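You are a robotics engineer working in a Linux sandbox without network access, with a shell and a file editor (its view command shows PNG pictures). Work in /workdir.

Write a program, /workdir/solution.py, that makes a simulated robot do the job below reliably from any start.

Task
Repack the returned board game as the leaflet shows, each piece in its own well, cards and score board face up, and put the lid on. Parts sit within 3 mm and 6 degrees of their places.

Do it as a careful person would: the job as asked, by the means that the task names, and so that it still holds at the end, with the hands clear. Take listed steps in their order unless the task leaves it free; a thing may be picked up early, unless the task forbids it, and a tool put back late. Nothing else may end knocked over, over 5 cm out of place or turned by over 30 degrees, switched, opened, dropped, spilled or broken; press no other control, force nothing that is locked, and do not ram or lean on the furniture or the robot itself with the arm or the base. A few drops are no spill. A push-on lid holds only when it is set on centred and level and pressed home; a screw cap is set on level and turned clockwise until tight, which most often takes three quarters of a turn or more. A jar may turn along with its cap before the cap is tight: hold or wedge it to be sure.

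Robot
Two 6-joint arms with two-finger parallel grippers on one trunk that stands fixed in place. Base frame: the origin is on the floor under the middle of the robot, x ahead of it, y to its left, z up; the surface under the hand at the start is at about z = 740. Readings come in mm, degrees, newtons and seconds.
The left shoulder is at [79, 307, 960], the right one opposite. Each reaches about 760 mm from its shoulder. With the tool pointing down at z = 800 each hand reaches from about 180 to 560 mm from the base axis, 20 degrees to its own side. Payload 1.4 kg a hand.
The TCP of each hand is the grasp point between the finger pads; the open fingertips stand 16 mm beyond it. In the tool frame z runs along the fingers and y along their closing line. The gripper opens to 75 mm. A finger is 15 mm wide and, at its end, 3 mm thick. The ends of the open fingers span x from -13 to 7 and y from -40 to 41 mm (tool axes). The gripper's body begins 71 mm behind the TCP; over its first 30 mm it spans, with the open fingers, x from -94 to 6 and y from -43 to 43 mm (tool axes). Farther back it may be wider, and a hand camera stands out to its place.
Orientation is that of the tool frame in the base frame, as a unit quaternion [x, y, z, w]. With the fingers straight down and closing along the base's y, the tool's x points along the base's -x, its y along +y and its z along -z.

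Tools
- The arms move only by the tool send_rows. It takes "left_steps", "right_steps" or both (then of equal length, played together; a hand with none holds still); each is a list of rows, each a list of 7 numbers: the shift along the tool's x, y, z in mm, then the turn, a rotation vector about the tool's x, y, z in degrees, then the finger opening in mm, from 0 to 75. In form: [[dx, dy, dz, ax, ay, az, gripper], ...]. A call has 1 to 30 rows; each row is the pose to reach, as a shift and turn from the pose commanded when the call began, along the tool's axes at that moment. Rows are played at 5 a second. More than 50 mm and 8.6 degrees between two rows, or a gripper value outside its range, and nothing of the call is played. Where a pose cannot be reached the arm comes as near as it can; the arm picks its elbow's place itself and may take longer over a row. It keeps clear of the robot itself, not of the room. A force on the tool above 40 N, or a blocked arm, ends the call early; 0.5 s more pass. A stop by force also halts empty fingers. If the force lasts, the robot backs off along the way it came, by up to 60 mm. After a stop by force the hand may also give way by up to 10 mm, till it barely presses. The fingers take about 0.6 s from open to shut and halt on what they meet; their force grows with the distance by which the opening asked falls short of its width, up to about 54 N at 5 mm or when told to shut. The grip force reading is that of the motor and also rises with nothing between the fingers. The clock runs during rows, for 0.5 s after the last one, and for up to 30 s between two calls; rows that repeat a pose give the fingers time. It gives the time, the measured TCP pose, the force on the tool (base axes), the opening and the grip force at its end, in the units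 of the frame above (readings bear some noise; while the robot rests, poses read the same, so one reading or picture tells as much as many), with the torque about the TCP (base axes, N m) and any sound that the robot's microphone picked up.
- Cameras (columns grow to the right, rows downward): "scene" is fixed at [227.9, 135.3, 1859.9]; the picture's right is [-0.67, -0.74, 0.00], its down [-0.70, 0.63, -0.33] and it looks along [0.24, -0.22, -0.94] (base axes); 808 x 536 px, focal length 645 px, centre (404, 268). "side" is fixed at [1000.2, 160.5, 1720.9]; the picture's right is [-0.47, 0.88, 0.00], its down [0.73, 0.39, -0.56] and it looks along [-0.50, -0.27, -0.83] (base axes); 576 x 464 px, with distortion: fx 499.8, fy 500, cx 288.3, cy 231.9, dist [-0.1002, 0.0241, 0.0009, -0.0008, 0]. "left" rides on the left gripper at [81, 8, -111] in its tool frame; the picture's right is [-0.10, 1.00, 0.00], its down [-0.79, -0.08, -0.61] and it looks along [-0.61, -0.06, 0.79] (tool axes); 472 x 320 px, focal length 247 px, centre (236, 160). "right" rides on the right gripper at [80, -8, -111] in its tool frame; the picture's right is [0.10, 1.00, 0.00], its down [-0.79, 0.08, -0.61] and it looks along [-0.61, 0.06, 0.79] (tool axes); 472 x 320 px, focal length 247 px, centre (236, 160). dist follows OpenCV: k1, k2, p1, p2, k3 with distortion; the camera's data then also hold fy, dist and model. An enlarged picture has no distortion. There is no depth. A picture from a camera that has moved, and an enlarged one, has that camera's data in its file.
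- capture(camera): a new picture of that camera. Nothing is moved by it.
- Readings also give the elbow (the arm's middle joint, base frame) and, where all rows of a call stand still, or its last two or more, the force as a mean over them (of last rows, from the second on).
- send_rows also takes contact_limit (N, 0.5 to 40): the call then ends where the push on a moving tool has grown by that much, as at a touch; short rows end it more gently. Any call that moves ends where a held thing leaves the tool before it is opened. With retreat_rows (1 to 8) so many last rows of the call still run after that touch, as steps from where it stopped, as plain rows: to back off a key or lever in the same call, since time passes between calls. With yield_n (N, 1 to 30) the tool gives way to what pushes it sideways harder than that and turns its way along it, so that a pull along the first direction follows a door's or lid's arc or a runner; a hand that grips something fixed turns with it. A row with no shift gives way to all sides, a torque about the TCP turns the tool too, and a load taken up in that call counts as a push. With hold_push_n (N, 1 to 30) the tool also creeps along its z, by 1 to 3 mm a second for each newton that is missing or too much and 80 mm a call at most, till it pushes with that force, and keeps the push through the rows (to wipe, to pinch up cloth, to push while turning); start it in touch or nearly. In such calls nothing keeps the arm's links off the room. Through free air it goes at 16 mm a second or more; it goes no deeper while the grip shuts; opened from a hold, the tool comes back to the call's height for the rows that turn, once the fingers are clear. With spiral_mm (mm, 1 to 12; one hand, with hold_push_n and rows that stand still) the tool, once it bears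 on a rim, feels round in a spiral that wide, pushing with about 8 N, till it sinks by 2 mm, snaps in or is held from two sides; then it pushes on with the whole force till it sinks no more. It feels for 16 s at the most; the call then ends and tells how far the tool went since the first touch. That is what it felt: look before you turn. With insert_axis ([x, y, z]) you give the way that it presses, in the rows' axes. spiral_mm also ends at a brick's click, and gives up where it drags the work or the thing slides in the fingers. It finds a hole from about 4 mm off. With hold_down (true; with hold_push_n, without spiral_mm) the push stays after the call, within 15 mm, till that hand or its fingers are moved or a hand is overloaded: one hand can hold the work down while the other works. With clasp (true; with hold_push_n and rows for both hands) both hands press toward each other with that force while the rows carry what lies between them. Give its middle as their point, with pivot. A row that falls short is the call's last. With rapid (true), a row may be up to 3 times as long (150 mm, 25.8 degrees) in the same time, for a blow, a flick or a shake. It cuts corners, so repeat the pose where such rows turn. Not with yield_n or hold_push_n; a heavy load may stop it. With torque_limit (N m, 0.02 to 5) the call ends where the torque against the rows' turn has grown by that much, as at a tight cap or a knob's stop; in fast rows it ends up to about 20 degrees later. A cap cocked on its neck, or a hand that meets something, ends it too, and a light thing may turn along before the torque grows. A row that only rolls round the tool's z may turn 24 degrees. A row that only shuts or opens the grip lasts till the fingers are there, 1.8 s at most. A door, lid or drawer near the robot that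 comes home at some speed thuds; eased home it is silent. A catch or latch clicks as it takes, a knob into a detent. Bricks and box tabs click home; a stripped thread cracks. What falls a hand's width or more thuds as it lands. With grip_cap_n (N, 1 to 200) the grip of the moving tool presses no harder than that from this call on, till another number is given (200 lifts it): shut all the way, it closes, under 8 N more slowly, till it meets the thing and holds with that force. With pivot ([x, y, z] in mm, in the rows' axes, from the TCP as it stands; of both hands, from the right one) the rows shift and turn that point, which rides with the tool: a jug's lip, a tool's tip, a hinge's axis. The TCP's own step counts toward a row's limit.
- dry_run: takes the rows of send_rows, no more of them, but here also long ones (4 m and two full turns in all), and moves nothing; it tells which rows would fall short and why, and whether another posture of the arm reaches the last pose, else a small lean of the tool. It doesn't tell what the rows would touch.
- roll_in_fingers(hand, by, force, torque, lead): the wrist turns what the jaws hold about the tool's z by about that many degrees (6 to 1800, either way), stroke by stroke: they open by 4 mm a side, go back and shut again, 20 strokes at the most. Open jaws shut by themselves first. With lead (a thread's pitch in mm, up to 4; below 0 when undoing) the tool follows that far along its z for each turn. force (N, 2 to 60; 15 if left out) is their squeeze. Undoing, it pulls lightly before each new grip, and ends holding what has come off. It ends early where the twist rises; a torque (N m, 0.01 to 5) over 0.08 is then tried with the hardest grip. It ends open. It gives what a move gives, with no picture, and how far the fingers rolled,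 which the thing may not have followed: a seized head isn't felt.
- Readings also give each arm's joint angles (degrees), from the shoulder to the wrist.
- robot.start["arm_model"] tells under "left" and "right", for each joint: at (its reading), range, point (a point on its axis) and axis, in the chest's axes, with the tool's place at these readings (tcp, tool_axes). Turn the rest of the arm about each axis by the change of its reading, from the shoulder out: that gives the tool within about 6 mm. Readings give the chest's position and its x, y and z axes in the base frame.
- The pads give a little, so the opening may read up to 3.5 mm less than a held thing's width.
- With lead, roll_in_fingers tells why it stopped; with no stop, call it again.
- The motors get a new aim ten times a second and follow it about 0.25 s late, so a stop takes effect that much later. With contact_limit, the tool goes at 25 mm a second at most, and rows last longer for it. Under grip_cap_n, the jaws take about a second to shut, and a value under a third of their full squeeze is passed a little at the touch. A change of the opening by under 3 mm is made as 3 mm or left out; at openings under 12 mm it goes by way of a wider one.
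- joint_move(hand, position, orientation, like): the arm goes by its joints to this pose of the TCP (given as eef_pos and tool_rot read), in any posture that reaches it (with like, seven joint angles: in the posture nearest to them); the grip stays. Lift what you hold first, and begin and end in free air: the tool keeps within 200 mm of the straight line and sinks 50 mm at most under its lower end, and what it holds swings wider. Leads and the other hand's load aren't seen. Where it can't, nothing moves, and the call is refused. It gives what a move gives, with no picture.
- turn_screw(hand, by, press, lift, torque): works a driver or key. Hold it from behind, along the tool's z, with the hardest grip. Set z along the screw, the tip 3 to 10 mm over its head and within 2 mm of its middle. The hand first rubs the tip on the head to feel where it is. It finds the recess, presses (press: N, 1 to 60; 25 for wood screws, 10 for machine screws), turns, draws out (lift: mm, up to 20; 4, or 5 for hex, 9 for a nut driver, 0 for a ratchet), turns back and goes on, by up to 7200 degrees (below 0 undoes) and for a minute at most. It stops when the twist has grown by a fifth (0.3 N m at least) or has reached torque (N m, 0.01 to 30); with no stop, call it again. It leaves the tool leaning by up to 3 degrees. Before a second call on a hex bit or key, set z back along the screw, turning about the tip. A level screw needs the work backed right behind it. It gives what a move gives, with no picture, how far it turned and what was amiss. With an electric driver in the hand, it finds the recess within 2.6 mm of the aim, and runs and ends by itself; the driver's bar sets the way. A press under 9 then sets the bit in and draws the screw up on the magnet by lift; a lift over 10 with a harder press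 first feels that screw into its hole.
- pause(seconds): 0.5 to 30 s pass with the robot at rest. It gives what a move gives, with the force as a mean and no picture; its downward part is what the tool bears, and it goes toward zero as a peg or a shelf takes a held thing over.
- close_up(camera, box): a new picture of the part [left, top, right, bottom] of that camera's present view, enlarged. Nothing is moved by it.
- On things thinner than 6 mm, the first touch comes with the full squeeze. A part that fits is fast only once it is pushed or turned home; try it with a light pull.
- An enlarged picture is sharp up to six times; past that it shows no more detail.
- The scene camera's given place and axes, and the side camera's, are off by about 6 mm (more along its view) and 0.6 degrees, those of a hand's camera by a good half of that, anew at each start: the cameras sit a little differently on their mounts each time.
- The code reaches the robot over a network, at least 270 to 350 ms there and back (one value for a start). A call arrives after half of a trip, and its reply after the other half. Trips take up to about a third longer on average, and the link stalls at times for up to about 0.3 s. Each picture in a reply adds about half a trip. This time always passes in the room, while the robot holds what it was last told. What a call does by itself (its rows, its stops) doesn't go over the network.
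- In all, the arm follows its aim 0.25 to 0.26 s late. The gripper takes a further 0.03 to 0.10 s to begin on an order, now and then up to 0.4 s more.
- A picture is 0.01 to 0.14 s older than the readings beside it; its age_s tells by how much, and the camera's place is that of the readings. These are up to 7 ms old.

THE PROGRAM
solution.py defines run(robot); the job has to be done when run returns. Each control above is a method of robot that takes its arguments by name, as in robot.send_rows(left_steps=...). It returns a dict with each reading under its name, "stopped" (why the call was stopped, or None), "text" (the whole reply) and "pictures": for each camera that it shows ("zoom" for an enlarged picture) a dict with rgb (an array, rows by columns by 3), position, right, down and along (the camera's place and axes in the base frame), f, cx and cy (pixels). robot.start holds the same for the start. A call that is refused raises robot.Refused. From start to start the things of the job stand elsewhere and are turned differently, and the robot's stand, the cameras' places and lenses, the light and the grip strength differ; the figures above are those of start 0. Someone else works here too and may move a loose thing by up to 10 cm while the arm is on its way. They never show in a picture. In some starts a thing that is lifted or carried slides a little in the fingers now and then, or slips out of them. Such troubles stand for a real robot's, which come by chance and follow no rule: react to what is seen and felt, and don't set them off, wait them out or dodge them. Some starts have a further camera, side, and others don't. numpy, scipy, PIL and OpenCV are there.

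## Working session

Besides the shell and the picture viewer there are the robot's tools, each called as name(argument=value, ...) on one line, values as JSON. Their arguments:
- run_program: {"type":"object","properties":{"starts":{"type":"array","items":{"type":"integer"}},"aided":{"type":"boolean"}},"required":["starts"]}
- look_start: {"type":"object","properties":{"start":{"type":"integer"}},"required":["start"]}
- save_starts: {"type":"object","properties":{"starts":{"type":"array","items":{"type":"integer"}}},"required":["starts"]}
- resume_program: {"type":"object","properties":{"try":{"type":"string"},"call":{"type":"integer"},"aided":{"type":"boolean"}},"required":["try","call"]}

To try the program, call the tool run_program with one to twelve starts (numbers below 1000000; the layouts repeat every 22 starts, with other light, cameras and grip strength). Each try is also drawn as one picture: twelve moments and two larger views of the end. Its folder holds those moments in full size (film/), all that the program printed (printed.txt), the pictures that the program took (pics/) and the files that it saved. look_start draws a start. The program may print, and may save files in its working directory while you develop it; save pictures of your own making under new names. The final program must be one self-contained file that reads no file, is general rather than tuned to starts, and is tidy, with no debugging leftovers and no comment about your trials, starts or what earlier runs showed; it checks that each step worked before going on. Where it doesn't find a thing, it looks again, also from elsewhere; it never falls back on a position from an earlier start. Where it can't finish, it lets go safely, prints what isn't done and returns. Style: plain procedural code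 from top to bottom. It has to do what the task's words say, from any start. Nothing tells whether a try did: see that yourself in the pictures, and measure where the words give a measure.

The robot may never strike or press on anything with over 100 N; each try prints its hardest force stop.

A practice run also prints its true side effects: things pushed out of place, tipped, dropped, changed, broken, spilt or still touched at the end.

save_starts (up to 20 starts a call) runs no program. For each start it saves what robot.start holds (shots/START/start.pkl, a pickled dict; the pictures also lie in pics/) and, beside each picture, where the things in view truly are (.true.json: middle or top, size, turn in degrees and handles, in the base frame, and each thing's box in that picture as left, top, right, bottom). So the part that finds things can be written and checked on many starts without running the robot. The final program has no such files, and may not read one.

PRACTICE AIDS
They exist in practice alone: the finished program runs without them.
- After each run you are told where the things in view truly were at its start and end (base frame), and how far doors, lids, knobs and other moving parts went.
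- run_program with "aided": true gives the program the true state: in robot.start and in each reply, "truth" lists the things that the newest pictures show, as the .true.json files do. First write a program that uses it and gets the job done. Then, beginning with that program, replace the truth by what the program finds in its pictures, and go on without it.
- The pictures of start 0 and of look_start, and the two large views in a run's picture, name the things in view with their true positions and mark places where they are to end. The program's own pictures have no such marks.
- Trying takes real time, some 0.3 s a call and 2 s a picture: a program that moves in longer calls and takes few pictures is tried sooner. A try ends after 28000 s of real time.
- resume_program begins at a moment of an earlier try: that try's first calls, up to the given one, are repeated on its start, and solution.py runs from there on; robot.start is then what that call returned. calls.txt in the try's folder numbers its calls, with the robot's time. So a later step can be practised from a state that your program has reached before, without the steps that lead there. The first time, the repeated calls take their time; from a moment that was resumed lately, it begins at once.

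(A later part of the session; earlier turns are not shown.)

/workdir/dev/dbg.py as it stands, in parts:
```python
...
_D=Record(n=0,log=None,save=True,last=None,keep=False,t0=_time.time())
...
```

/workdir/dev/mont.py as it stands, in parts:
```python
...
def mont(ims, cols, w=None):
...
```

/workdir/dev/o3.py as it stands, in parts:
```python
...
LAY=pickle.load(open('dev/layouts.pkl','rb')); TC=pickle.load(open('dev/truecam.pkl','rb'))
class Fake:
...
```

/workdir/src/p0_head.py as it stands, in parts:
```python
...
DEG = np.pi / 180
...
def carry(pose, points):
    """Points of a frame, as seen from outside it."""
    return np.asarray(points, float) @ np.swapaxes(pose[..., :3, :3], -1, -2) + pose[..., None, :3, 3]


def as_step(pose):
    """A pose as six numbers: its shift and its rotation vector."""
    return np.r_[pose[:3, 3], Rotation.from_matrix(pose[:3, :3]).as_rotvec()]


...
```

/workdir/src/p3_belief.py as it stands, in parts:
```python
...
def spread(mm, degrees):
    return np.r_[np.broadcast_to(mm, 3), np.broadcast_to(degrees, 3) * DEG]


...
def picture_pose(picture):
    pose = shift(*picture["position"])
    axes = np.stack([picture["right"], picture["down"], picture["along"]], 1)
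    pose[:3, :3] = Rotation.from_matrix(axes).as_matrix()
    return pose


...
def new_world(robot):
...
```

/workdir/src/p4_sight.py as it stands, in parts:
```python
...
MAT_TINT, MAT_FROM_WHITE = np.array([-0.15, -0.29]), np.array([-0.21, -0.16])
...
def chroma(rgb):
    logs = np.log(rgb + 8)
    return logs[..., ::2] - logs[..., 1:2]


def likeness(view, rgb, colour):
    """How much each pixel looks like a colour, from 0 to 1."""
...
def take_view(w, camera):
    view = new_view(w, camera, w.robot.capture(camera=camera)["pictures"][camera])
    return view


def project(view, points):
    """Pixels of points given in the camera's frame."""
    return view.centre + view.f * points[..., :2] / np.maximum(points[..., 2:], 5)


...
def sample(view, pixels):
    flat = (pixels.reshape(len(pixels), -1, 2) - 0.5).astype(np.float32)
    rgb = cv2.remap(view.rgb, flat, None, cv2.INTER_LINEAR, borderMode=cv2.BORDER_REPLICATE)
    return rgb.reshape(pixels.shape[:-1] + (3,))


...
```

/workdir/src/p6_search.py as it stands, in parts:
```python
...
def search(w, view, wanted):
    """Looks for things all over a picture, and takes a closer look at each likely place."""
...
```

```bash
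cd /workdir; cat src/p5_motion.py src/p6_search.py
```

```text
# ---------------------------------------------------------------- keeping clear

TABLE_SOLID = (shift(500, 0, TABLE - 100), np.array([2000.0, 2000, 100]))
STAND_SOLID = (shift(0, 0, 800), np.array([125.0, 420, 120]))


def obstacles(w, but=()):
    things = [thing for thing in w.things if not thing.holder and not any(thing is other for other in but)]
    return [TABLE_SOLID, STAND_SOLID] + solids_of(w, things) + ([w.leaflet] if w.leaflet else [])


def gaps(points, solid):
    """How far points lie outside a solid; below 0 inside it."""
    pose, half = solid
    beyond = np.abs((points - pose[:3, 3]) @ pose[:3, :3]) - half
    return norm(np.maximum(beyond, 0), axis=-1) + np.minimum(beyond.max(-1), 0)


def clearance(poses, balls, solids):
    """For each pose, the least gap between the balls that ride on it and the solids."""
    points = carry(poses, balls[:, :3])
    middle = points.reshape(-1, 3).mean(0)
    size = norm(points - middle, axis=-1).max() + 100
    least = np.full(points.shape[:-2], 50.0)
    for solid in solids:
        if gaps(middle, solid) < size:
            least = np.minimum(least, (gaps(points, solid) - balls[:, 3]).min(-1))
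    return least


def footprint(thing, spacing=8.0):
    """Points round the waist of a thing's bounding block, as balls of no size."""
    half, level = thing.size / 2, 10.0 if thing.name == "box" else 0.0
    xs, ys, zs = (np.linspace(-h, h, int(2 * h / spacing) + 2) for h in half)
    if thing.size[2] > thing.size[0]:
        return np.array([(x, y, z, 0) for x in xs[[0, -1]] for y in ys[[0, -1]] for z in zs])
    return np.array([(x, y, level, 0) for x in xs for y in ys if x in xs[[0, -1]] or y in ys[[0, -1]]])


def carried_balls(w, hand):
    """The hand and what it holds."""
    balls = [hand_points(w.arms[hand].width)]
    for thing in w.things:
        if thing.holder == hand:
            waist = footprint(thing, 20)
            balls.append(np.c_[carry(w.value[thing.name], waist[:, :3]), waist[:, 3] + thing.size.min()])
    return np.vstack(balls)


# ---------------------------------------------------------------- moving

def true_joints(w, hand, tool):
    return joints_for(hand, shift(*shoulder(hand)) @ inv(w.value[hand + " base"]) @ tool)


def strain(w, hand, tools):
    """How awkward tool poses are for the arm: 0 if easy, inf if out of its reach."""
    joints = true_joints(w, hand, tools) - w.value[hand + " offset"]
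    margin = np.nan_to_num(np.minimum(joints - JOINT_LOW, JOINT_HIGH - joints), nan=-1) / DEG
    return np.where(margin.min(-1) > 4, (ramp(margin, (20, 15, 30, 15, 20, 20), 4) ** 2).sum(-1), np.inf)


def joints_to_command(w, hand, tool):
    """The joint angles to ask for, so that the tool truly comes to a pose."""
    joints = true_joints(w, hand, tool)
    if not np.isfinite(joints).all():
        raise Trouble("a pose is out of the %s hand's reach" % hand)
    return joints - joint_error(w, hand, joints)


def note_reply(w, reply):
    for hand, arm in w.arms.items():
        joints = joints_for(hand, read_pose(reply, hand))
        note_joints(w, hand, joints if np.isfinite(joints).all() else arm.joints)
        arm.width, arm.force = reply[hand + "_gripper_width"], np.array(reply[hand + "_wrist_force"])


def play(w, paths, **options):
    """Leads one hand, or both together, through lists of joint angles."""
    if any(((np.array(path) < JOINT_LOW - 8 * DEG * (np.arange(6) == 2)) | (np.array(path) > JOINT_HIGH)).any()
           or not np.isfinite(path).all() for path in paths.values()):
        raise Trouble("a way leads out of reach")
    for first in range(0, len(next(iter(paths.values()))), 30):
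        rows = {}
        for hand, path in paths.items():
            arm = w.arms[hand]
            poses = [tool_at(hand, joints) for joints in path[first:first + 30]]
            rows[hand + "_steps"] = [(as_step(inv(arm.command) @ pose) / spread(1, 1)).tolist() + [arm.opening]
                                     for pose in poses]
            arm.planned, arm.parked = poses[-1], False
        try:
            reply = w.robot.send_rows(**rows, **options)
        except w.robot.Refused as refusal:
            raise Trouble("a move was refused: %s" % refusal)
        note_reply(w, reply)
        for hand in paths:
            w.arms[hand].command = read_pose(reply, hand) if reply["stopped"] else w.arms[hand].planned
        dbg_play(w, paths, reply)  #DBG
        if reply["stopped"]:
            raise Trouble("a move was stopped: %s" % reply["stopped"])


def commanded_joints(w, hand):
    joints = joints_for(hand, w.arms[hand].command)
    return joints if np.isfinite(joints).all() else w.arms[hand].joints


def joint_way(hand, start, end, back=0.0):
    """Joint angles from start to end that ease in and out, with the shoulder drawn back on the way."""
    bow = np.array([0, -back, 0, 0, 0, 0])
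    count = 1
    while True:
        share = np.linspace(0, 1, count + 1)[:, None]
        share = 0.5 * share + 0.25 * (1 - np.cos(np.pi * share))
        way = start + (end - start) * share + bow * np.sin(np.pi * share)
        poses = np.array([tool_at(hand, joints) for joints in way])
        steps = np.array([as_step(step) for step in inv(poses[:-1]) @ poses[1:]])
        excess = max(norm(steps[:, :3], axis=1).max() / 45, norm(steps[:, 3:], axis=1).max() / (8.2 * DEG))
        if excess <= 1:
            return list(way[1:]), poses[1:]
        count = max(count + 1, int(count * excess))


def swing(w, hand, joints, hold=2):
    """Goes to joint angles through free air."""
    balls, solids = carried_balls(w, hand), obstacles(w)
    ways = []
    for back in np.array([0, 4, 8, 14, 22, 32]) * DEG:
        way, poses = joint_way(hand, commanded_joints(w, hand), joints, back)
        gap = clearance(np.array([tool_pose(w, hand)] + list(poses)), balls, solids)
        ways.append((gap.min() - 20 * back, way))
        if gap.min() >= min(30, gap[0] - 3, gap[-1] - 3):
            break
    else:
        way = max(ways, key=lambda pair: pair[0])[1]
    play(w, {hand: way + way[-1:] * hold})


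def travel(w, hand, tool, hold=2):
    swing(w, hand, joints_to_command(w, hand, tool), hold)


def slide(w, hand, tool, mm=15.0, hold=1):
    """Goes in a straight line to a pose."""
    start = commanded_joints(w, hand)
    start = w.value[hand + " base"] @ shift(*-shoulder(hand)) @ tool_at(hand, start + joint_error(w, hand, start))
    way = [joints_to_command(w, hand, pose) for pose in between(start, tool, mm, 5)]
    play(w, {hand: way + way[-1:] * hold})


def nudge(w, targets, mm=2.0, hold=1):
    """Moves hands by what they lack of their targets, so that sag and friction are made up for."""
    starts = {hand: tool_pose(w, hand) for hand in targets}
    count = max(len(between(starts[hand], targets[hand], mm, 2)) for hand in targets)
    paths = {}
    for hand, start in starts.items():
        bias, step = commanded_joints(w, hand) - true_joints(w, hand, start), as_step(inv(start) @ targets[hand])
        way = [true_joints(w, hand, start @ as_pose(step * k / count)) + bias for k in range(1, count + 1)]
        paths[hand] = way + way[-1:] * hold
    play(w, paths)


def set_fingers(w, hand, opening, hold=1, **options):
    w.arms[hand].opening = float(np.clip(opening, 0, 75))
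    play(w, {hand: [commanded_joints(w, hand)] * (1 + hold)}, **options)


def rise(w, hand, height=95.0):
    """Lifts the hand until all that it carries is that high above the table, or as far as it reaches."""
    tool, balls = tool_pose(w, hand), carried_balls(w, hand)
    lack = TABLE + height - (carry(tool, balls[:, :3])[:, 2] - balls[:, 3]).min()
    for lift in np.arange(lack, 0, -10):
        for target in (raised(tool, lift), shift(-0.3 * lift, 0, lift) @ tool):
            if np.isfinite(strain(w, hand, target)):
                return slide(w, hand, target, 22, 0)


def park(w, hand):
    """Swings an arm out of the way and out of the scene camera's view."""
    arm, pose = w.arms[hand], tool_at(hand, PARKED)
    if arm.parked:
        return
    if w.overview:
        rise(w, hand)
        swing(w, hand, PARKED, 0)
    try:
        note_reply(w, w.robot.joint_move(hand=hand, position=pose[:3, 3].tolist(),
                                         orientation=Rotation.from_matrix(pose[:3, :3]).as_quat().tolist()))
        arm.command = pose
    except w.robot.Refused:
        swing(w, hand, PARKED)
    arm.parked = True


def viewpoints(w, hand, point, distances, leans=(0,), margin=35):
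    """Tool poses from which the hand's camera sees a point, with their costs."""
    mount, away = w.value[hand], point - shoulder(hand)
    bearings = np.arctan2(away[1], away[0]) + np.arange(-90, 91, 15) * DEG
    tilts = np.array([-25, -12, 0, 12, 25, 38])
    axes = (turn(Z, bearings)[:, None, None] @ turn(Y, -tilts * DEG)[:, None] @ turn(X, np.array(leans) * DEG)
            @ DOWN).reshape(-1, 4, 4)
    tools = np.concatenate([shift(*point) @ axes @ shift(*-carry(mount, [(0, -0.17 * d, d)])[0]) for d in distances])
    cost = strain(w, hand, tools) + (1 + (tools @ mount)[:, 2, 2]) * 2
    tools, cost = tools[np.isfinite(cost)], cost[np.isfinite(cost)]
    if len(tools):
        solids = obstacles(w)
        free = clearance(tools, carried_balls(w, hand)[::3], solids) > margin
        free &= ~blocked((tools @ mount)[:, :3, 3], point, [s for s in solids if gaps(point, s) > 1])
        tools, cost = tools[free], cost[free]
    return tools, cost


def go_and_see(w, hand, point, distances, like=None):
    """Takes the hand's camera to where it sees a point, if possible in a posture like a given one."""
    tools, cost = viewpoints(w, hand, point, distances)
    if not len(tools):
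        return False
    like = w.arms[hand].joints if like is None else true_joints(w, hand, like)
    rise(w, hand, 60)
    travel(w, hand, tools[np.argmin(cost + norm(true_joints(w, hand, tools) - like, axis=1))], 3)
    return True


# ---------------------------------------------------------------- finding the things

WORK_MIDDLE, WORK_HALF = np.array([490.0, 0]), np.array([370.0, 640])
LOOKOUTS = (("left", 560, 280), ("left", 330, 330), ("right", 600, -330), ("right", 330, -300),
            ("left", 420, 20), ("right", 640, -20), ("left", 700, 420))


def lying_ways(thing, rest, place, fineness):
    """Poses of a thing at rest at a place, turned every way that makes a difference."""
    upright = rest[2, 2] > 0.99
    if upright and len(thing.turns) >= len(EVERY_WAY):
        return on_table(*place[:2]) @ rest[None]
    span = 2 * np.pi / (len(thing.turns) if upright else 1)
    step = min(fineness / thing.size.max(), 15 * DEG)
    return on_table(*place[:2]) @ turn(Z, around(int(span / step), span)) @ rest


def is_taken(w, place):
    """Whether a thing that has been found already stands at a place."""
    return any(gaps(np.r_[place[:2], pose[2, 3]], (pose, half)) < 4
               for pose, half in solids_of(w, [thing for thing in w.things if not thing.holder]))


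def best_match(w, view, thing, rest, near, reach):
    """The score and the pose of a thing at rest within reach of a pose."""
    if thing.size.max() > 100:
        poses = shift(*near[:3, 3]) @ turn(Z, np.arange(-8, 9, 2) * DEG) @ shift(*-near[:3, 3]) @ near
    else:
        poses = lying_ways(thing, rest, near[:3, 3], 6)
    return match(w, view, thing, poses, reach)[0]


def rest_of(thing, pose):
    """The way of lying on the table that is most like a pose."""
    return min(thing.rests, key=lambda rest: abs(abs(rest[2, 2]) - abs(pose[2, 2])))


def settle_on(w, view, thing, pose):
    """Takes a thing to lie at a matched pose and fits its edges; the box is tried both ways round."""
    if thing is w.box:
        shares = []
        for way in pose @ turn(Z, around(2)):
            suppose(w, thing, way, flat_spread(6, 3))
            shares.append(fit(w, view, thing, reach=5, need=2))
        pose = pose @ turn(Z, np.pi * np.argmax(shares))
    suppose(w, thing, pose, flat_spread(20, 10))
    share = fit(w, view, thing, reach=4 if thing.size.max() > 100 else 2.5, need=0.3)
    if share < 0.3:
        suppose(w, thing, pose, flat_spread(5, 4))
    return share


def search(w, view, wanted):
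    """Looks for things all over a picture, and takes a closer look at each likely place."""
    hints = [(score, thing, rest, pose) for thing in wanted for rest in thing.rests
             for score, pose in match(w, view, thing, lying_ways(thing, rest, WORK_MIDDLE, 20), WORK_HALF, from_above=True)
             if score > 0.25]
    hints.sort(key=lambda hint: -hint[0] - hint[1].size.max() / 500)
    tried = []
    for _, thing, _, pose in hints:
        place = pose[:3, 3]
        if thing.found or is_taken(w, place) or any(thing is other and norm(place - at) < 12 for other, at in tried):
            continue
        rivals = [(other, rest, near) for _, other, rest, near in hints if not other.found
                  and norm(near[:2, 3] - place[:2]) < 12 and (other.size.max() > 100) == (thing.size.max() > 100)]
        tried += [(other, place) for other, _, _ in rivals]
        close = take_close_view(w, view.camera, carry(pose, block(*thing.size)), 30)
        (score, pose), winner = max(((best_match(w, close, other, rest, near, 14), other) for other, rest, near in rivals),
                                    key=lambda result: result[0][0])
        dbg("search", view.camera, thing.name, place, "->", winner.name, round(score, 2), [(o.name, round(best_match(w, close, o, r, n, 14)[0], 2)) for o, r, n in rivals])  #DBG
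        if score > (0.4 if winner.size.max() > 100 else 0.56) and not is_taken(w, pose[:3, 3]):
            settle_on(w, close, winner, pose)


def table_colours(w, points):
    """The colours that the last overview shows at points of the table, and whether it shows them."""
    pixels = project(w.overview, carry(inv(w.value["scene"]), np.c_[points, np.full(len(points), TABLE)]))
    return sample(w.overview, pixels[None])[0], in_sight(w.overview, pixels, [], 1)


def find_leaflet(w):
    """Marks off the leaflet's stand: the large pale patch at the far side of the table."""
    grid = np.stack(np.meshgrid(np.arange(620, 900, 5.0), np.arange(-560, 560, 5.0), indexing="ij"), -1)
    rgb, seen = table_colours(w, grid.reshape(-1, 2))
    paper = (likeness(w.overview, rgb, "grey") > 0.5) & seen
    for pose, half in solids_of(w, w.things):
        paper &= gaps(np.c_[grid.reshape(-1, 2), np.full(len(rgb), pose[2, 3])], (pose, half)) > 8
    paper = cv2.morphologyEx(paper.reshape(grid.shape[:2]).astype(np.uint8), cv2.MORPH_OPEN, np.ones((2, 2), np.uint8))
    count, labels, stats, _ = cv2.connectedComponentsWithStats(paper)
    w.leaflet = shift(870, 0, TABLE + 150), np.array([150.0, 400, 150])
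    if count > 1 and stats[1:, cv2.CC_STAT_AREA].max() > 300:
        sheet = labels == 1 + stats[1:, cv2.CC_STAT_AREA].argmax()
        front = grid[sheet.argmax(0), np.arange(sheet.shape[1])][sheet.any(0)]
        slants = np.tan(np.arange(-25, 26) * DEG)
        slant = slants[np.argmin([np.mean(x - x.min()) for x in front[:, 0] - slants[:, None] * front[:, 1]])]
        axes = turn(Z, -np.arctan(slant))
        local = front @ axes[:2, :2]
        edge = np.percentile(local[:, 0], 20)
        low, high = local[local[:, 0] < edge + 40, 1].min(), local[local[:, 0] < edge + 40, 1].max()
        w.leaflet = axes @ shift(edge + 146, (low + high) / 2, TABLE + 150), np.array([150, (high - low) / 2 + 8, 150])


def still_there(w, thing):
    """Whether the overview shows something other than mat where a thing should lie."""
    pose, view = pose_of(w, thing), w.overview
    top = thing.parts[0][0]
    outline = project(view, carry(inv(w.value["scene"]) @ pose, top))
    outline = outline[hull(outline)[0]]
    inside = np.vstack([outline.mean(0) + share * (outline - outline.mean(0)) for share in (0.3, 0.55, 0.8)])
    if not in_sight(view, inside, [], 1).all():
        return True
    mat = likeness(view, sample(view, inside[None]), "mat").mean()
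    dbg("  there", thing.name, round(float(mat), 2)) if mat > 0.1 else None  #DBG
    return mat < (0.15 if thing.size.max() > 100 else 0.45)


def survey(w):
    """Parks the arms, checks that the loose things are where they were, and looks for those that are not."""
    for hand in HANDS:
        park(w, hand)
    w.overview = take_view(w, "scene")
    loose = [thing for thing in w.things if not thing.packed]
    for thing in loose:
        thing.found = thing.found and still_there(w, thing)
    search(w, w.overview, [thing for thing in loose if not thing.found])
    if w.leaflet is None:
        find_leaflet(w)
    if not w.calibrated and w.box.found:
        calibrate(w)
    for hand, x, y in LOOKOUTS:
        if all(thing.found for thing in loose):
            break
        park(w, other_hand(hand))
        if go_and_see(w, hand, np.array([x, y, TABLE]), (400, 460)):
            search(w, take_view(w, hand), [thing for thing in loose if not thing.found])
    follow_box(w)


def other_hand(hand):
    return "left" if hand == "right" else "right"


def follow_box(w):
    """Keeps the packed pieces with the box."""
    for piece in w.pieces:
        if piece.packed:
            suppose(w, piece, pose_of(w, w.box) @ piece.seat, spread(1, 2))


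# ---------------------------------------------------------------- measuring the robot's own errors

def fingertips(w, hand):
    pieces = hand_pieces(w.arms[hand].width)
    return new_thing(None, (40, 40, 40), list(zip(pieces[:4], ("dark", "dark", None, None))), holder=hand)


def fit_fingertips(w, view, hand, first):
    """Finds where the camera sits on the hand, from the fingertips in its picture."""
    tips = fingertips(w, hand)
    start = match(w, view, tips, [tool_pose(w, hand)], 12, facing=True, ground="any")[0][1] if first else None
    return fit(w, view, tips, start, 2.0)


def calibrate(w):
    """Looks at the box from several postures of each arm, and at the fingertips."""
    views = []
    for hand in HANDS:
        middle = pose_of(w, w.box)[:3, 3] + (0, 0, 30)
        tools, cost = viewpoints(w, hand, middle, (270, 330, 400), (-18, 0, 18), 48)
        if not len(tools):
            continue
        joints = true_joints(w, hand, tools) * (2, 1, 1, 1, 1.5, 0.6)
        chosen = [int(np.argmin(cost))]
        while len(chosen) < 6:
            chosen.append(int(np.argmax(norm(joints[:, None] - joints[chosen], axis=2).min(1) - 0.4 * cost)))
        for k in chosen[:1] + sorted(chosen[1:], key=lambda k: joints[k, 5]):
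            travel(w, hand, tools[k], 3)
            view = take_view(w, hand)
            score, start = best_match(w, view, w.box, np.eye(4), pose_of(w, w.box), 45)
            if score > 0.2 and fit(w, view, w.box, start, 7, 0.6) >= 0.6:
                views.append((view, w.arms[hand].lead))
        park(w, hand)
    if len(views) < 4:
        w.box.found = False
        raise Trouble("the hands do not see the box where it was")
    # The first fits began far from the truth, so the same pictures are weighed once more.
    known = {thing.name: pose_of(w, thing) for thing in w.things if thing.found}
    w.cov = w.first_cov.copy()
    for thing in w.things:
        if thing.found:
            suppose(w, thing, known[thing.name], flat_spread(10, 3))
    for view, lead in views:
        note_joints(w, view.camera, view.joints)
        w.arms[view.camera].lead = lead
        fit(w, view, w.box, reach=5, need=0.6)
    for hand in HANDS:
        note_joints(w, hand, PARKED)
        measure_fingers(w, hand)
    fit(w, view_of(w, "scene", w.box, 20), w.box, reach=6, need=0.6)
    w.calibrated = True


def measure_fingers(w, hand):
    for y in (300, 200, 400):
        travel(w, hand, on_table(330, y * HANDS[hand]) @ shift(z=170) @ DOWN)
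        shares = []
        for opening in (30, 70):
            set_fingers(w, hand, opening, 3)
            view = take_close_view(w, hand, carry(tool_pose(w, hand), np.vstack(hand_pieces(opening)[:2])), 8)
            shares.append(fit_fingertips(w, view, hand, not shares))
        if min(shares) > 0.5:
            break
    park(w, hand)
```

```bash
cd /workdir; cat dev/dbg.py dev/build.py dev/run_a.py dev/o3.py dev/mont.py; ls runs shots | head -80; ls shots/0 shots/0/pics
```

```text
import os as _os, pickle as _pickle, time as _time
_D=Record(n=0,log=None,save=True,last=None,keep=False,t0=_time.time())
np.set_printoptions(precision=2,suppress=True,linewidth=200)
def dbg(*a):
    if _D.log is None: _D.log=open('log.txt','w') if _D.save else open('/dev/null','w')
    print(*a,file=_D.log,flush=True)
def dbg_fit(w,view,thing,L):
    _D.n+=1; _D.last=L
    st=as_step(inv(L['expected'])@L['pose']); R=L['world'][:3,:3]
    dbg('  fit',_D.n,view.camera,thing.name,'f%d n%d share %.2f'%(view.f,len(L['points']),L['share']),'step',R@st[:3],R@st[3:]/DEG,'chi %.1f'%np.sqrt(st@inv(L['prior'])@st),'' if L['share']>=L['need'] else 'REJECT')
    im=np.clip(view.rgb[...,::-1],0,255).astype(np.uint8).copy()
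    for u,e,c in zip(project(view,carry(L['pose'],L['points'])),L['errors'],L['clear']):
        cv2.circle(im,(int(u[0]*4-2),int(u[1]*4-2)),3,(0,255,0) if abs(e)<L['tolerance'] and c>.3 else (255,0,255),-1,cv2.LINE_AA,2)
    cv2.putText(im,'%d %s %.2f'%(_D.n,thing.name,L['share']),(4,16),0,.55,(255,255,255),1,cv2.LINE_AA)
    _D.im=im
    if _D.save:
        _os.makedirs('dbg',exist_ok=True); cv2.imwrite('dbg/%04d.jpg'%_D.n,im,[1,85])
        if _D.keep: _pickle.dump(dict(view=Record(**{**view.__dict__,'rgb':np.round(view.rgb).astype(np.uint8)}),name=thing.name,pose=L['pose'],expected=L['expected'],prior=L['prior'],outlines=L['outlines'],camera=L['camera'],solids=L['solids'],share=L['share'],held=thing.holder,width={h:a.width for h,a in w.arms.items()},mount=w.value.get(view.camera)),open('dbg/%04d.pkl'%_D.n,'wb'))
def dbg_play(w,paths,reply):
    for h in paths:
        e=as_step(inv(w.arms[h].command)@read_pose(reply,h))
        if reply['stopped'] or norm(e[:3])>6 or 'short' in reply['text']: dbg('  play',h,'t=%.0f'%reply['clock'],'err',w.arms[h].command[:3,:3]@e[:3],'F',reply[h+'_wrist_force'],reply['stopped'],reply['text'][:200] if 'short' in reply['text'] else '')
def dbg_state(w):
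    for h in HANDS: dbg(h,'off',w.value[h+' offset']/DEG,'base',as_step(shift(*-shoulder(h))@w.value[h+' base'])/spread(1,1),'mount',w.value[h][:3,3],'given',w.arms[h].mount[:3,3])
    for t in w.things: dbg('   ',t.name,t.found and (pose_of(w,t)[:3,3],round(yaw_of(pose_of(w,t))/DEG,1),round(pose_of(w,t)[2,2],2)),'packed' if t.packed else '')
    dbg('leaflet',w.leaflet and (w.leaflet[0][:3,3],yaw_of(w.leaflet[0])/DEG,w.leaflet[1]))
import sys,glob,re
final='final' in sys.argv
src=''.join(open(f).read() for f in sorted(glob.glob('/workdir/src/p*.py')))
if final: src=''.join(l for l in src.splitlines(True) if '#DBG' not in l)
else: src+='\n\n'+open('/workdir/dev/dbg.py').read()
src=src.rstrip()+'\n'
for a in sys.argv[1:]:
    if a.endswith('.py'): src+='\n\n'+open(a).read()
open('/workdir/solution.py','w').write(src)
print(len(src.splitlines()),'lines')
def run(robot):
    w=new_world(robot); _D.keep=True
    survey(w); dbg_state(w); dbg('real',_time.time()-_D.t0)
    for t in w.pieces+[w.lid]:
        if not t.found: continue
        p=pose_of(w,t)[:3,3]; h=min(HANDS,key=lambda h:norm(p-shoulder(h))); park(w,other_hand(h))
        tools,cost=viewpoints(w,h,p,(200,240,280) if t.size.max()<100 else (260,320),margin=20)
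        if not len(tools): dbg('no view',t.name); continue
        for k in (np.argmin(cost),np.argmin(cost-4*(1+(tools@w.value[h])[:,2,2]))):
            rise(w,h,60); travel(w,h,tools[k],3)
            view=view_of(w,h,t,14); sc,st=best_match(w,view,t,t.rests[0],pose_of(w,t),14); dbg('match',t.name,round(sc,2),st[:3,3]-pose_of(w,t)[:3,3])
            suppose(w,t,st,flat_spread(10,5)); fit(w,view,t)
    dbg_state(w); dbg('real',_time.time()-_D.t0)
import sys,pickle,time; sys.path[:0]=['/workdir','/workdir/dev']
from solution import *
import solution as S
from mont import mont
S._D.save=False
LAY=pickle.load(open('dev/layouts.pkl','rb')); TC=pickle.load(open('dev/truecam.pkl','rb'))
class Fake:
    def __init__(s,st): s.start=st; s.n=0
    def capture(s,camera): return s.start
    def close_up(s,camera,box):
        c=s.start['pictures'][camera]; H,W=c['rgb'].shape[:2]; k=W/(box[2]-box[0]); s.n+=1
        M=np.array([[k,0,(.5-box[0])*k-.5],[0,k,(.5-box[1])*k-.5]])
        return {'pictures':{'zoom':{**c,'rgb':cv2.warpAffine(c['rgb'],M,(W,H),flags=cv2.INTER_CUBIC),'f':c['f']*k,'cx':(c['cx']-box[0])*k,'cy':(c['cy']-box[1])*k}}}
ims=[]
for s in map(int,sys.argv[1:]):
    st=pickle.load(open(f'shots/{s}/start.pkl','rb')); w=new_world(Fake(st)); w.value['scene']=TC[s,'scene'][0]; t0=time.time()
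    w.overview=take_view(w,'scene'); search(w,w.overview,w.things); find_leaflet(w)
    out=[]
    for t in w.things:
        key={'cards':'pack'}.get(t.name.split()[-1],t.name.split()[-1])
        if not t.found: out.append('MISS '+t.name); continue
        p=pose_of(w,t); tr=min([x for x in LAY[s%22] if key in x['name']],key=lambda x:norm(x['centre'][:2]-p[:2,3]))
        d=norm(tr['centre'][:2]-p[:2,3]); n=len(t.turns); a=0 if n>4 else abs(wrapped((yaw_of(p)-tr['yaw']*DEG)*n))/n/DEG
        if d>5 or a>5 or p[2,2]<.9: out.append('%s d%.0f a%.0f z%.1f'%(t.name,d,a,p[2,2]))
    print(s,'zooms',w.robot.n,'%.1fs'%(time.time()-t0),out,'leaf',np.round(w.leaflet[0][:2,3]-(150,0)),round(yaw_of(w.leaflet[0])/DEG),round(w.leaflet[1][1]))
import sys, cv2, numpy as np
def mont(ims, cols, w=None):
    ims=[cv2.imread(i) if isinstance(i,str) else i for i in ims]
    if w: ims=[cv2.resize(i,(w,int(i.shape[0]*w/i.shape[1])),interpolation=cv2.INTER_AREA if w<i.shape[1] else cv2.INTER_CUBIC) for i in ims]
    H=max(i.shape[0] for i in ims); W=max(i.shape[1] for i in ims)
    rows=(len(ims)+cols-1)//cols
    o=np.zeros((rows*H,cols*W,3),np.uint8)
    for k,i in enumerate(ims):
        o[k//cols*H:k//cols*H+i.shape[0],k%cols*W:k%cols*W+i.shape[1]]=i
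    return o
if __name__=='__main__':
    cv2.imwrite(sys.argv[1],mont(sys.argv[4:],int(sys.argv[2]),int(sys.argv[3]) or None))
runs:
003_start4
004_start4
005_start1
005_start2
005_start6
006_start1
007_start18
007_start9
008_start18
009_start18
010_start18
011_start18
012_start18
013_start18
014_start18
015_start18

shots:
0
1
10
11
12
13
14
15
16
17
18
19
2
20
21
22
23
24
25
26
27
28
29
3
30
31
32
33
34
35
36
37
38
39
4
5
6
7
8
9
shots/0:
pics
start.pkl

shots/0/pics:
000_left.json
000_left.png
000_left.true.json
000_right.json
000_right.png
000_right.true.json
000_scene.json
000_scene.png
000_scene.true.json
000_side.json
000_side.png
000_side.true.json
```

View /workdir/start0/pics/000_scene.png

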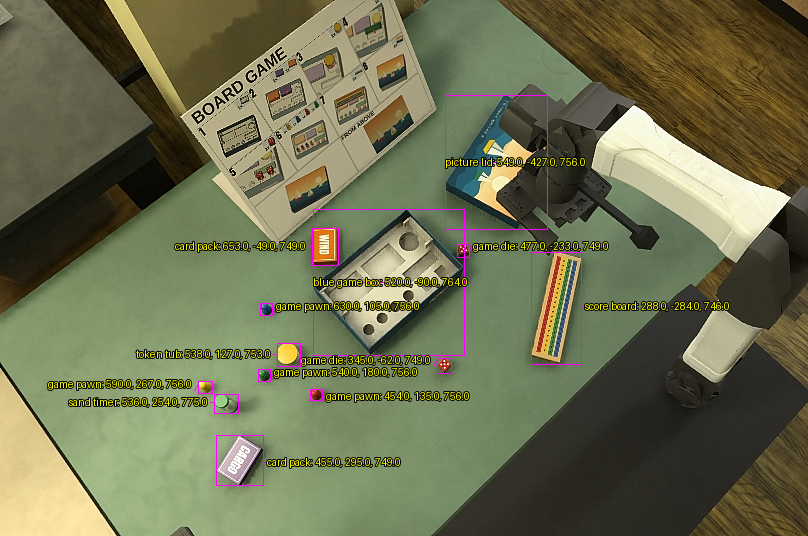

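```bash
cd /workdir; cat > dev/o4.py <<'E'
import sys; sys.argv,args=sys.argv[:1],sys.argv[1:]
exec(open('/workdir/dev/o3.py').read())
S._D.log=sys.stdout
s=int(args[0])
st=pickle.load(open(f'shots/{s}/start.pkl','rb')); w=new_world(Fake(st)); w.value['scene']=TC[s,'scene'][0]
print(as_step(inv(picture_pose(st['pictures']['scene']))@w.value['scene'])/spread(1,1), TC[s,'scene'][1:])
w.overview=v=take_view(w,'scene'); print(v.tint,v.level)
for x in LAY[s%22]:
    p=project(v,carry(inv(w.value['scene']),[x['centre']+(0,0,4)])); c=sample(v,p[None])[0,0]
    tone=chroma(c)-v.tint+MAT_FROM_WHITE
    print(x['name'],np.round(x['centre']),c.round(),'hue %.0f sat %.2f'%(np.arctan2(tone[1],tone[0])/DEG,norm(tone)))
search(w,v,w.things)
print(as_step(inv(TC[s,'scene'][0])@w.value['scene'])/spread(1,1))
E
python dev/build.py dev/run_a.py; python dev/o4.py 0 | cut -c1-220
```

```text
1281 lines
[-0.68 -1.47  3.36  0.52 -0.02  0.1 ] ([{'name': 'blue game box', 'centre': [520.0, -90.0, 764.0], 'size': [220.0, 150.0, 48.0], 'yaw': -90.0, 'tilt': 0, 'foot_top_z': [740.0, 788.0], 'box': [313, 209, 464, 355]}, {'name
[-0.15 -0.3 ] 138.5966Traceback (most recent call last):
  File "/workdir/dev/o4.py", line 9, in <module>
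    p=project(v,carry(inv(w.value['scene']),[x['centre']+(0,0,4)])); c=sample(v,p[None])[0,0]
                                             ~~~~~~~~~~~^~~~~~~~
TypeError: can only concatenate list (not "tuple") to list
```

```bash
cd /workdir; sed -i "s/\[x\['centre'\]+(0,0,4)\]/[np.array(x['centre'])+(0,0,4)]/; s/, TC\[s,'scene'\]\[1:\])/)/" dev/o4.py; python dev/o4.py 0 | cut -c1-200
```

```text
[-0.68 -1.47  3.36  0.52 -0.02  0.1 ]
[-0.15 -0.3 ] 138.5966
blue game box [520. -90. 764.] [233. 225. 186.] hue -126 sat 0.06
game pawn [540. 180. 756.] [ 50. 122.  56.] hue -147 sat 1.04
game pawn [454. 135. 756.] [160.  45.  31.] hue -8 sat 1.10
game pawn [630. 105. 756.] [ 37.  72. 111.] hue 140 sat 0.84
game pawn [590. 267. 756.] [178. 143.  22.] hue -84 sat 1.48
game die [345. -62. 749.] [216. 131. 115.] hue 3 sat 0.41
game die [ 477. -233.  749.] [170.  83.  68.] hue -3 sat 0.62
sand timer [536. 254. 775.] [ 85. 128.  73.] hue -140 sat 0.59
token tub [538. 127. 753.] [253. 213.  71.] hue -83 sat 0.89
card pack [653. -49. 749.] [245. 236. 200.] hue -146 sat 0.03
card pack [455. 295. 749.] [246. 244. 241.] hue 113 sat 0.14
score board [ 288. -284.  746.] [218. 188.  84.] hue -83 sat 0.62
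picture lid [ 549. -427.  756.] [245. 210. 135.] hue -74 sat 0.30
search scene box [520. -90. 740.] -> box 0.84 [('box', 0.84)]
  fit 1 scene box f1953 n703 share 0.68 step [ 0.11  2.21 -0.28] [-0.29 -0.38  0.53] chi 1.6 REJECT
  fit 2 scene box f1953 n707 share 0.35 step [ 1.24  2.03 -5.16] [-0.21 -0.57  0.51] chi 2.2 REJECT
  fit 3 scene box f1953 n703 share 0.68 step [ 0.27  2.09 -0.7 ] [-0.49 -0.49  0.49] chi 1.5 
search scene lid [ 550. -420.  756.] -> lid 0.78 [('lid', 0.78)]
  fit 4 scene lid f2088 n75 share 0.96 step [-1.19  0.64 -1.07] [0.32 0.37 0.11] chi 1.9 
search scene score board [ 286. -282.  746.] -> score board 0.68 [('score board', 0.68)]
  fit 5 scene score board f2367 n167 share 0.56 step [ 0.37  0.73 -1.14] [-0.07 -0.11  0.03] chi 1.0 
search scene tub [538. 128. 753.] -> tub 0.75 [('tub', 0.75), ('yellow pawn', 0.38)]
  fit 6 scene tub f3868 n161 share 0.32 step [-0.99  0.86  0.54] [ 0.04 -0.03 -0.47] chi 0.5 
search scene green pawn [536. 180. 756.] -> green pawn 0.88 [('green pawn', 0.88), ('timer', 0.38), ('green pawn', 0.53), ('green pawn', 0.52)]
  fit 7 scene green pawn f3868 n113 share 0.70 step [-0.5  -0.12 -0.13] [-0.05  0.17  2.32] chi 1.0 
search scene orange cards [652. -54. 749.] -> orange cards 0.73 [('orange cards', 0.73)]
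  fit 8 scene orange cards f3868 n138 share 0.66 step [-0.7   0.99  0.11] [ 0.03 -0.05  3.05] chi 0.5 
search scene purple cards [454. 294. 749.] -> purple cards 0.64 [('purple cards', 0.64)]
  fit 9 scene purple cards f3868 n154 share 0.43 step [ 1.61 -0.43 -0.73] [-0.02 -0.    2.42] chi 0.7 
search scene yellow pawn [584. 264. 756.] -> yellow pawn 0.59 [('yellow pawn', 0.59), ('yellow pawn', 0.43)]
  fit 10 scene yellow pawn f3868 n119 share 0.29 step [ 0.08 -0.03 -0.04] [-0.    0.07 -6.23] chi 0.7 REJECT
search scene blue pawn [622. 104. 756.] -> blue pawn 0.63 [('blue pawn', 0.63), ('blue pawn', 0.44)]
  fit 11 scene blue pawn f3868 n113 share 0.70 step [-0.27  0.57  0.08] [ 0.04  0.14 -8.71] chi 1.3 
search scene timer [553.56 207.78 751.  ] -> timer 0.4 [('timer', 0.4)]
search scene red pawn [452. 134. 756.] -> red pawn 0.51 [('red pawn', 0.51), ('red pawn', 0.38), ('red pawn', 0.37)]
search scene timer [512.   195.56 751.  ] -> timer 0.47 [('timer', 0.47)]
search scene timer [560.89 158.89 751.  ] -> timer 0.4 [('timer', 0.4)]
search scene timer [531.56 210.22 751.  ] -> timer 0.47 [('timer', 0.47)]
search scene first die [524. 350. 749.] -> first die 0.0 [('first die', 0.0), ('second die', 0.0), ('red pawn', 0.0)]
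search scene first die [638. 416. 749.] -> first die 0.0 [('first die', 0.0), ('second die', 0.0)]
search scene first die [616. 454. 749.] -> first die 0.0 [('first die', 0.0), ('second die', 0.0)]
search scene red pawn [342. -62. 756.] -> red pawn 0.35 [('red pawn', 0.35), ('red pawn', 0.35)]
search scene first die [566. 378. 749.] -> first die 0.0 [('first die', 0.0), ('second die', 0.0)]
search scene red pawn [462.  134.  747.6] -> red pawn 0.51 [('red pawn', 0.51), ('red pawn', 0.38)]
search scene timer [536.44 254.22 775.  ] -> timer 0.27 [('timer', 0.27)]
search scene timer [619.56 405.78 775.  ] -> timer 0.0 [('timer', 0.0)]
search scene timer [512.   337.33 775.  ] -> red pawn 0.0 [('timer', 0.0), ('red pawn', 0.0)]
search scene red pawn [ 472. -224.  756.] -> red pawn 0.4 [('red pawn', 0.4), ('red pawn', 0.34)]
search scene red pawn [ 470.  -234.   747.6] -> red pawn 0.4 [('red pawn', 0.4), ('red pawn', 0.34)]
[ 0.47 -0.22 -2.51 -0.27 -0.04  0.04]
```

```bash
cd /workdir; cat > dev/o5.py <<'E'
import sys; sys.argv,args=sys.argv[:1],sys.argv[1:]
exec(open('/workdir/dev/o3.py').read())
rows=[]
for s in map(int,args):
    st=pickle.load(open(f'shots/{s}/start.pkl','rb')); w=new_world(Fake(st)); w.value['scene']=TC[s,'scene'][0]
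    w.overview=v=take_view(w,'scene'); row=[]
    for x in TC[s,'scene'][1]:
        if x['size'][0]>100: continue
        p=project(v,carry(inv(w.value['scene']),[x['centre']]))[0]
        g=np.stack(np.meshgrid(np.arange(-24,24,.4),np.arange(-24,24,.4)),-1)+p
        c=sample(v,g); m=likeness(v,c,'mat'); r=likeness(v,c,'red'); gg=likeness(v,c,'green')
        row.append(np.vstack([c[...,::-1],np.stack([m,gg,r],-1)*255]).astype(np.uint8))
    rows.append(mont(row,10))
cv2.imwrite('v/a.png',mont(rows,1))
E
python dev/o5.py 0 5 11
```

```text
(no output)
```

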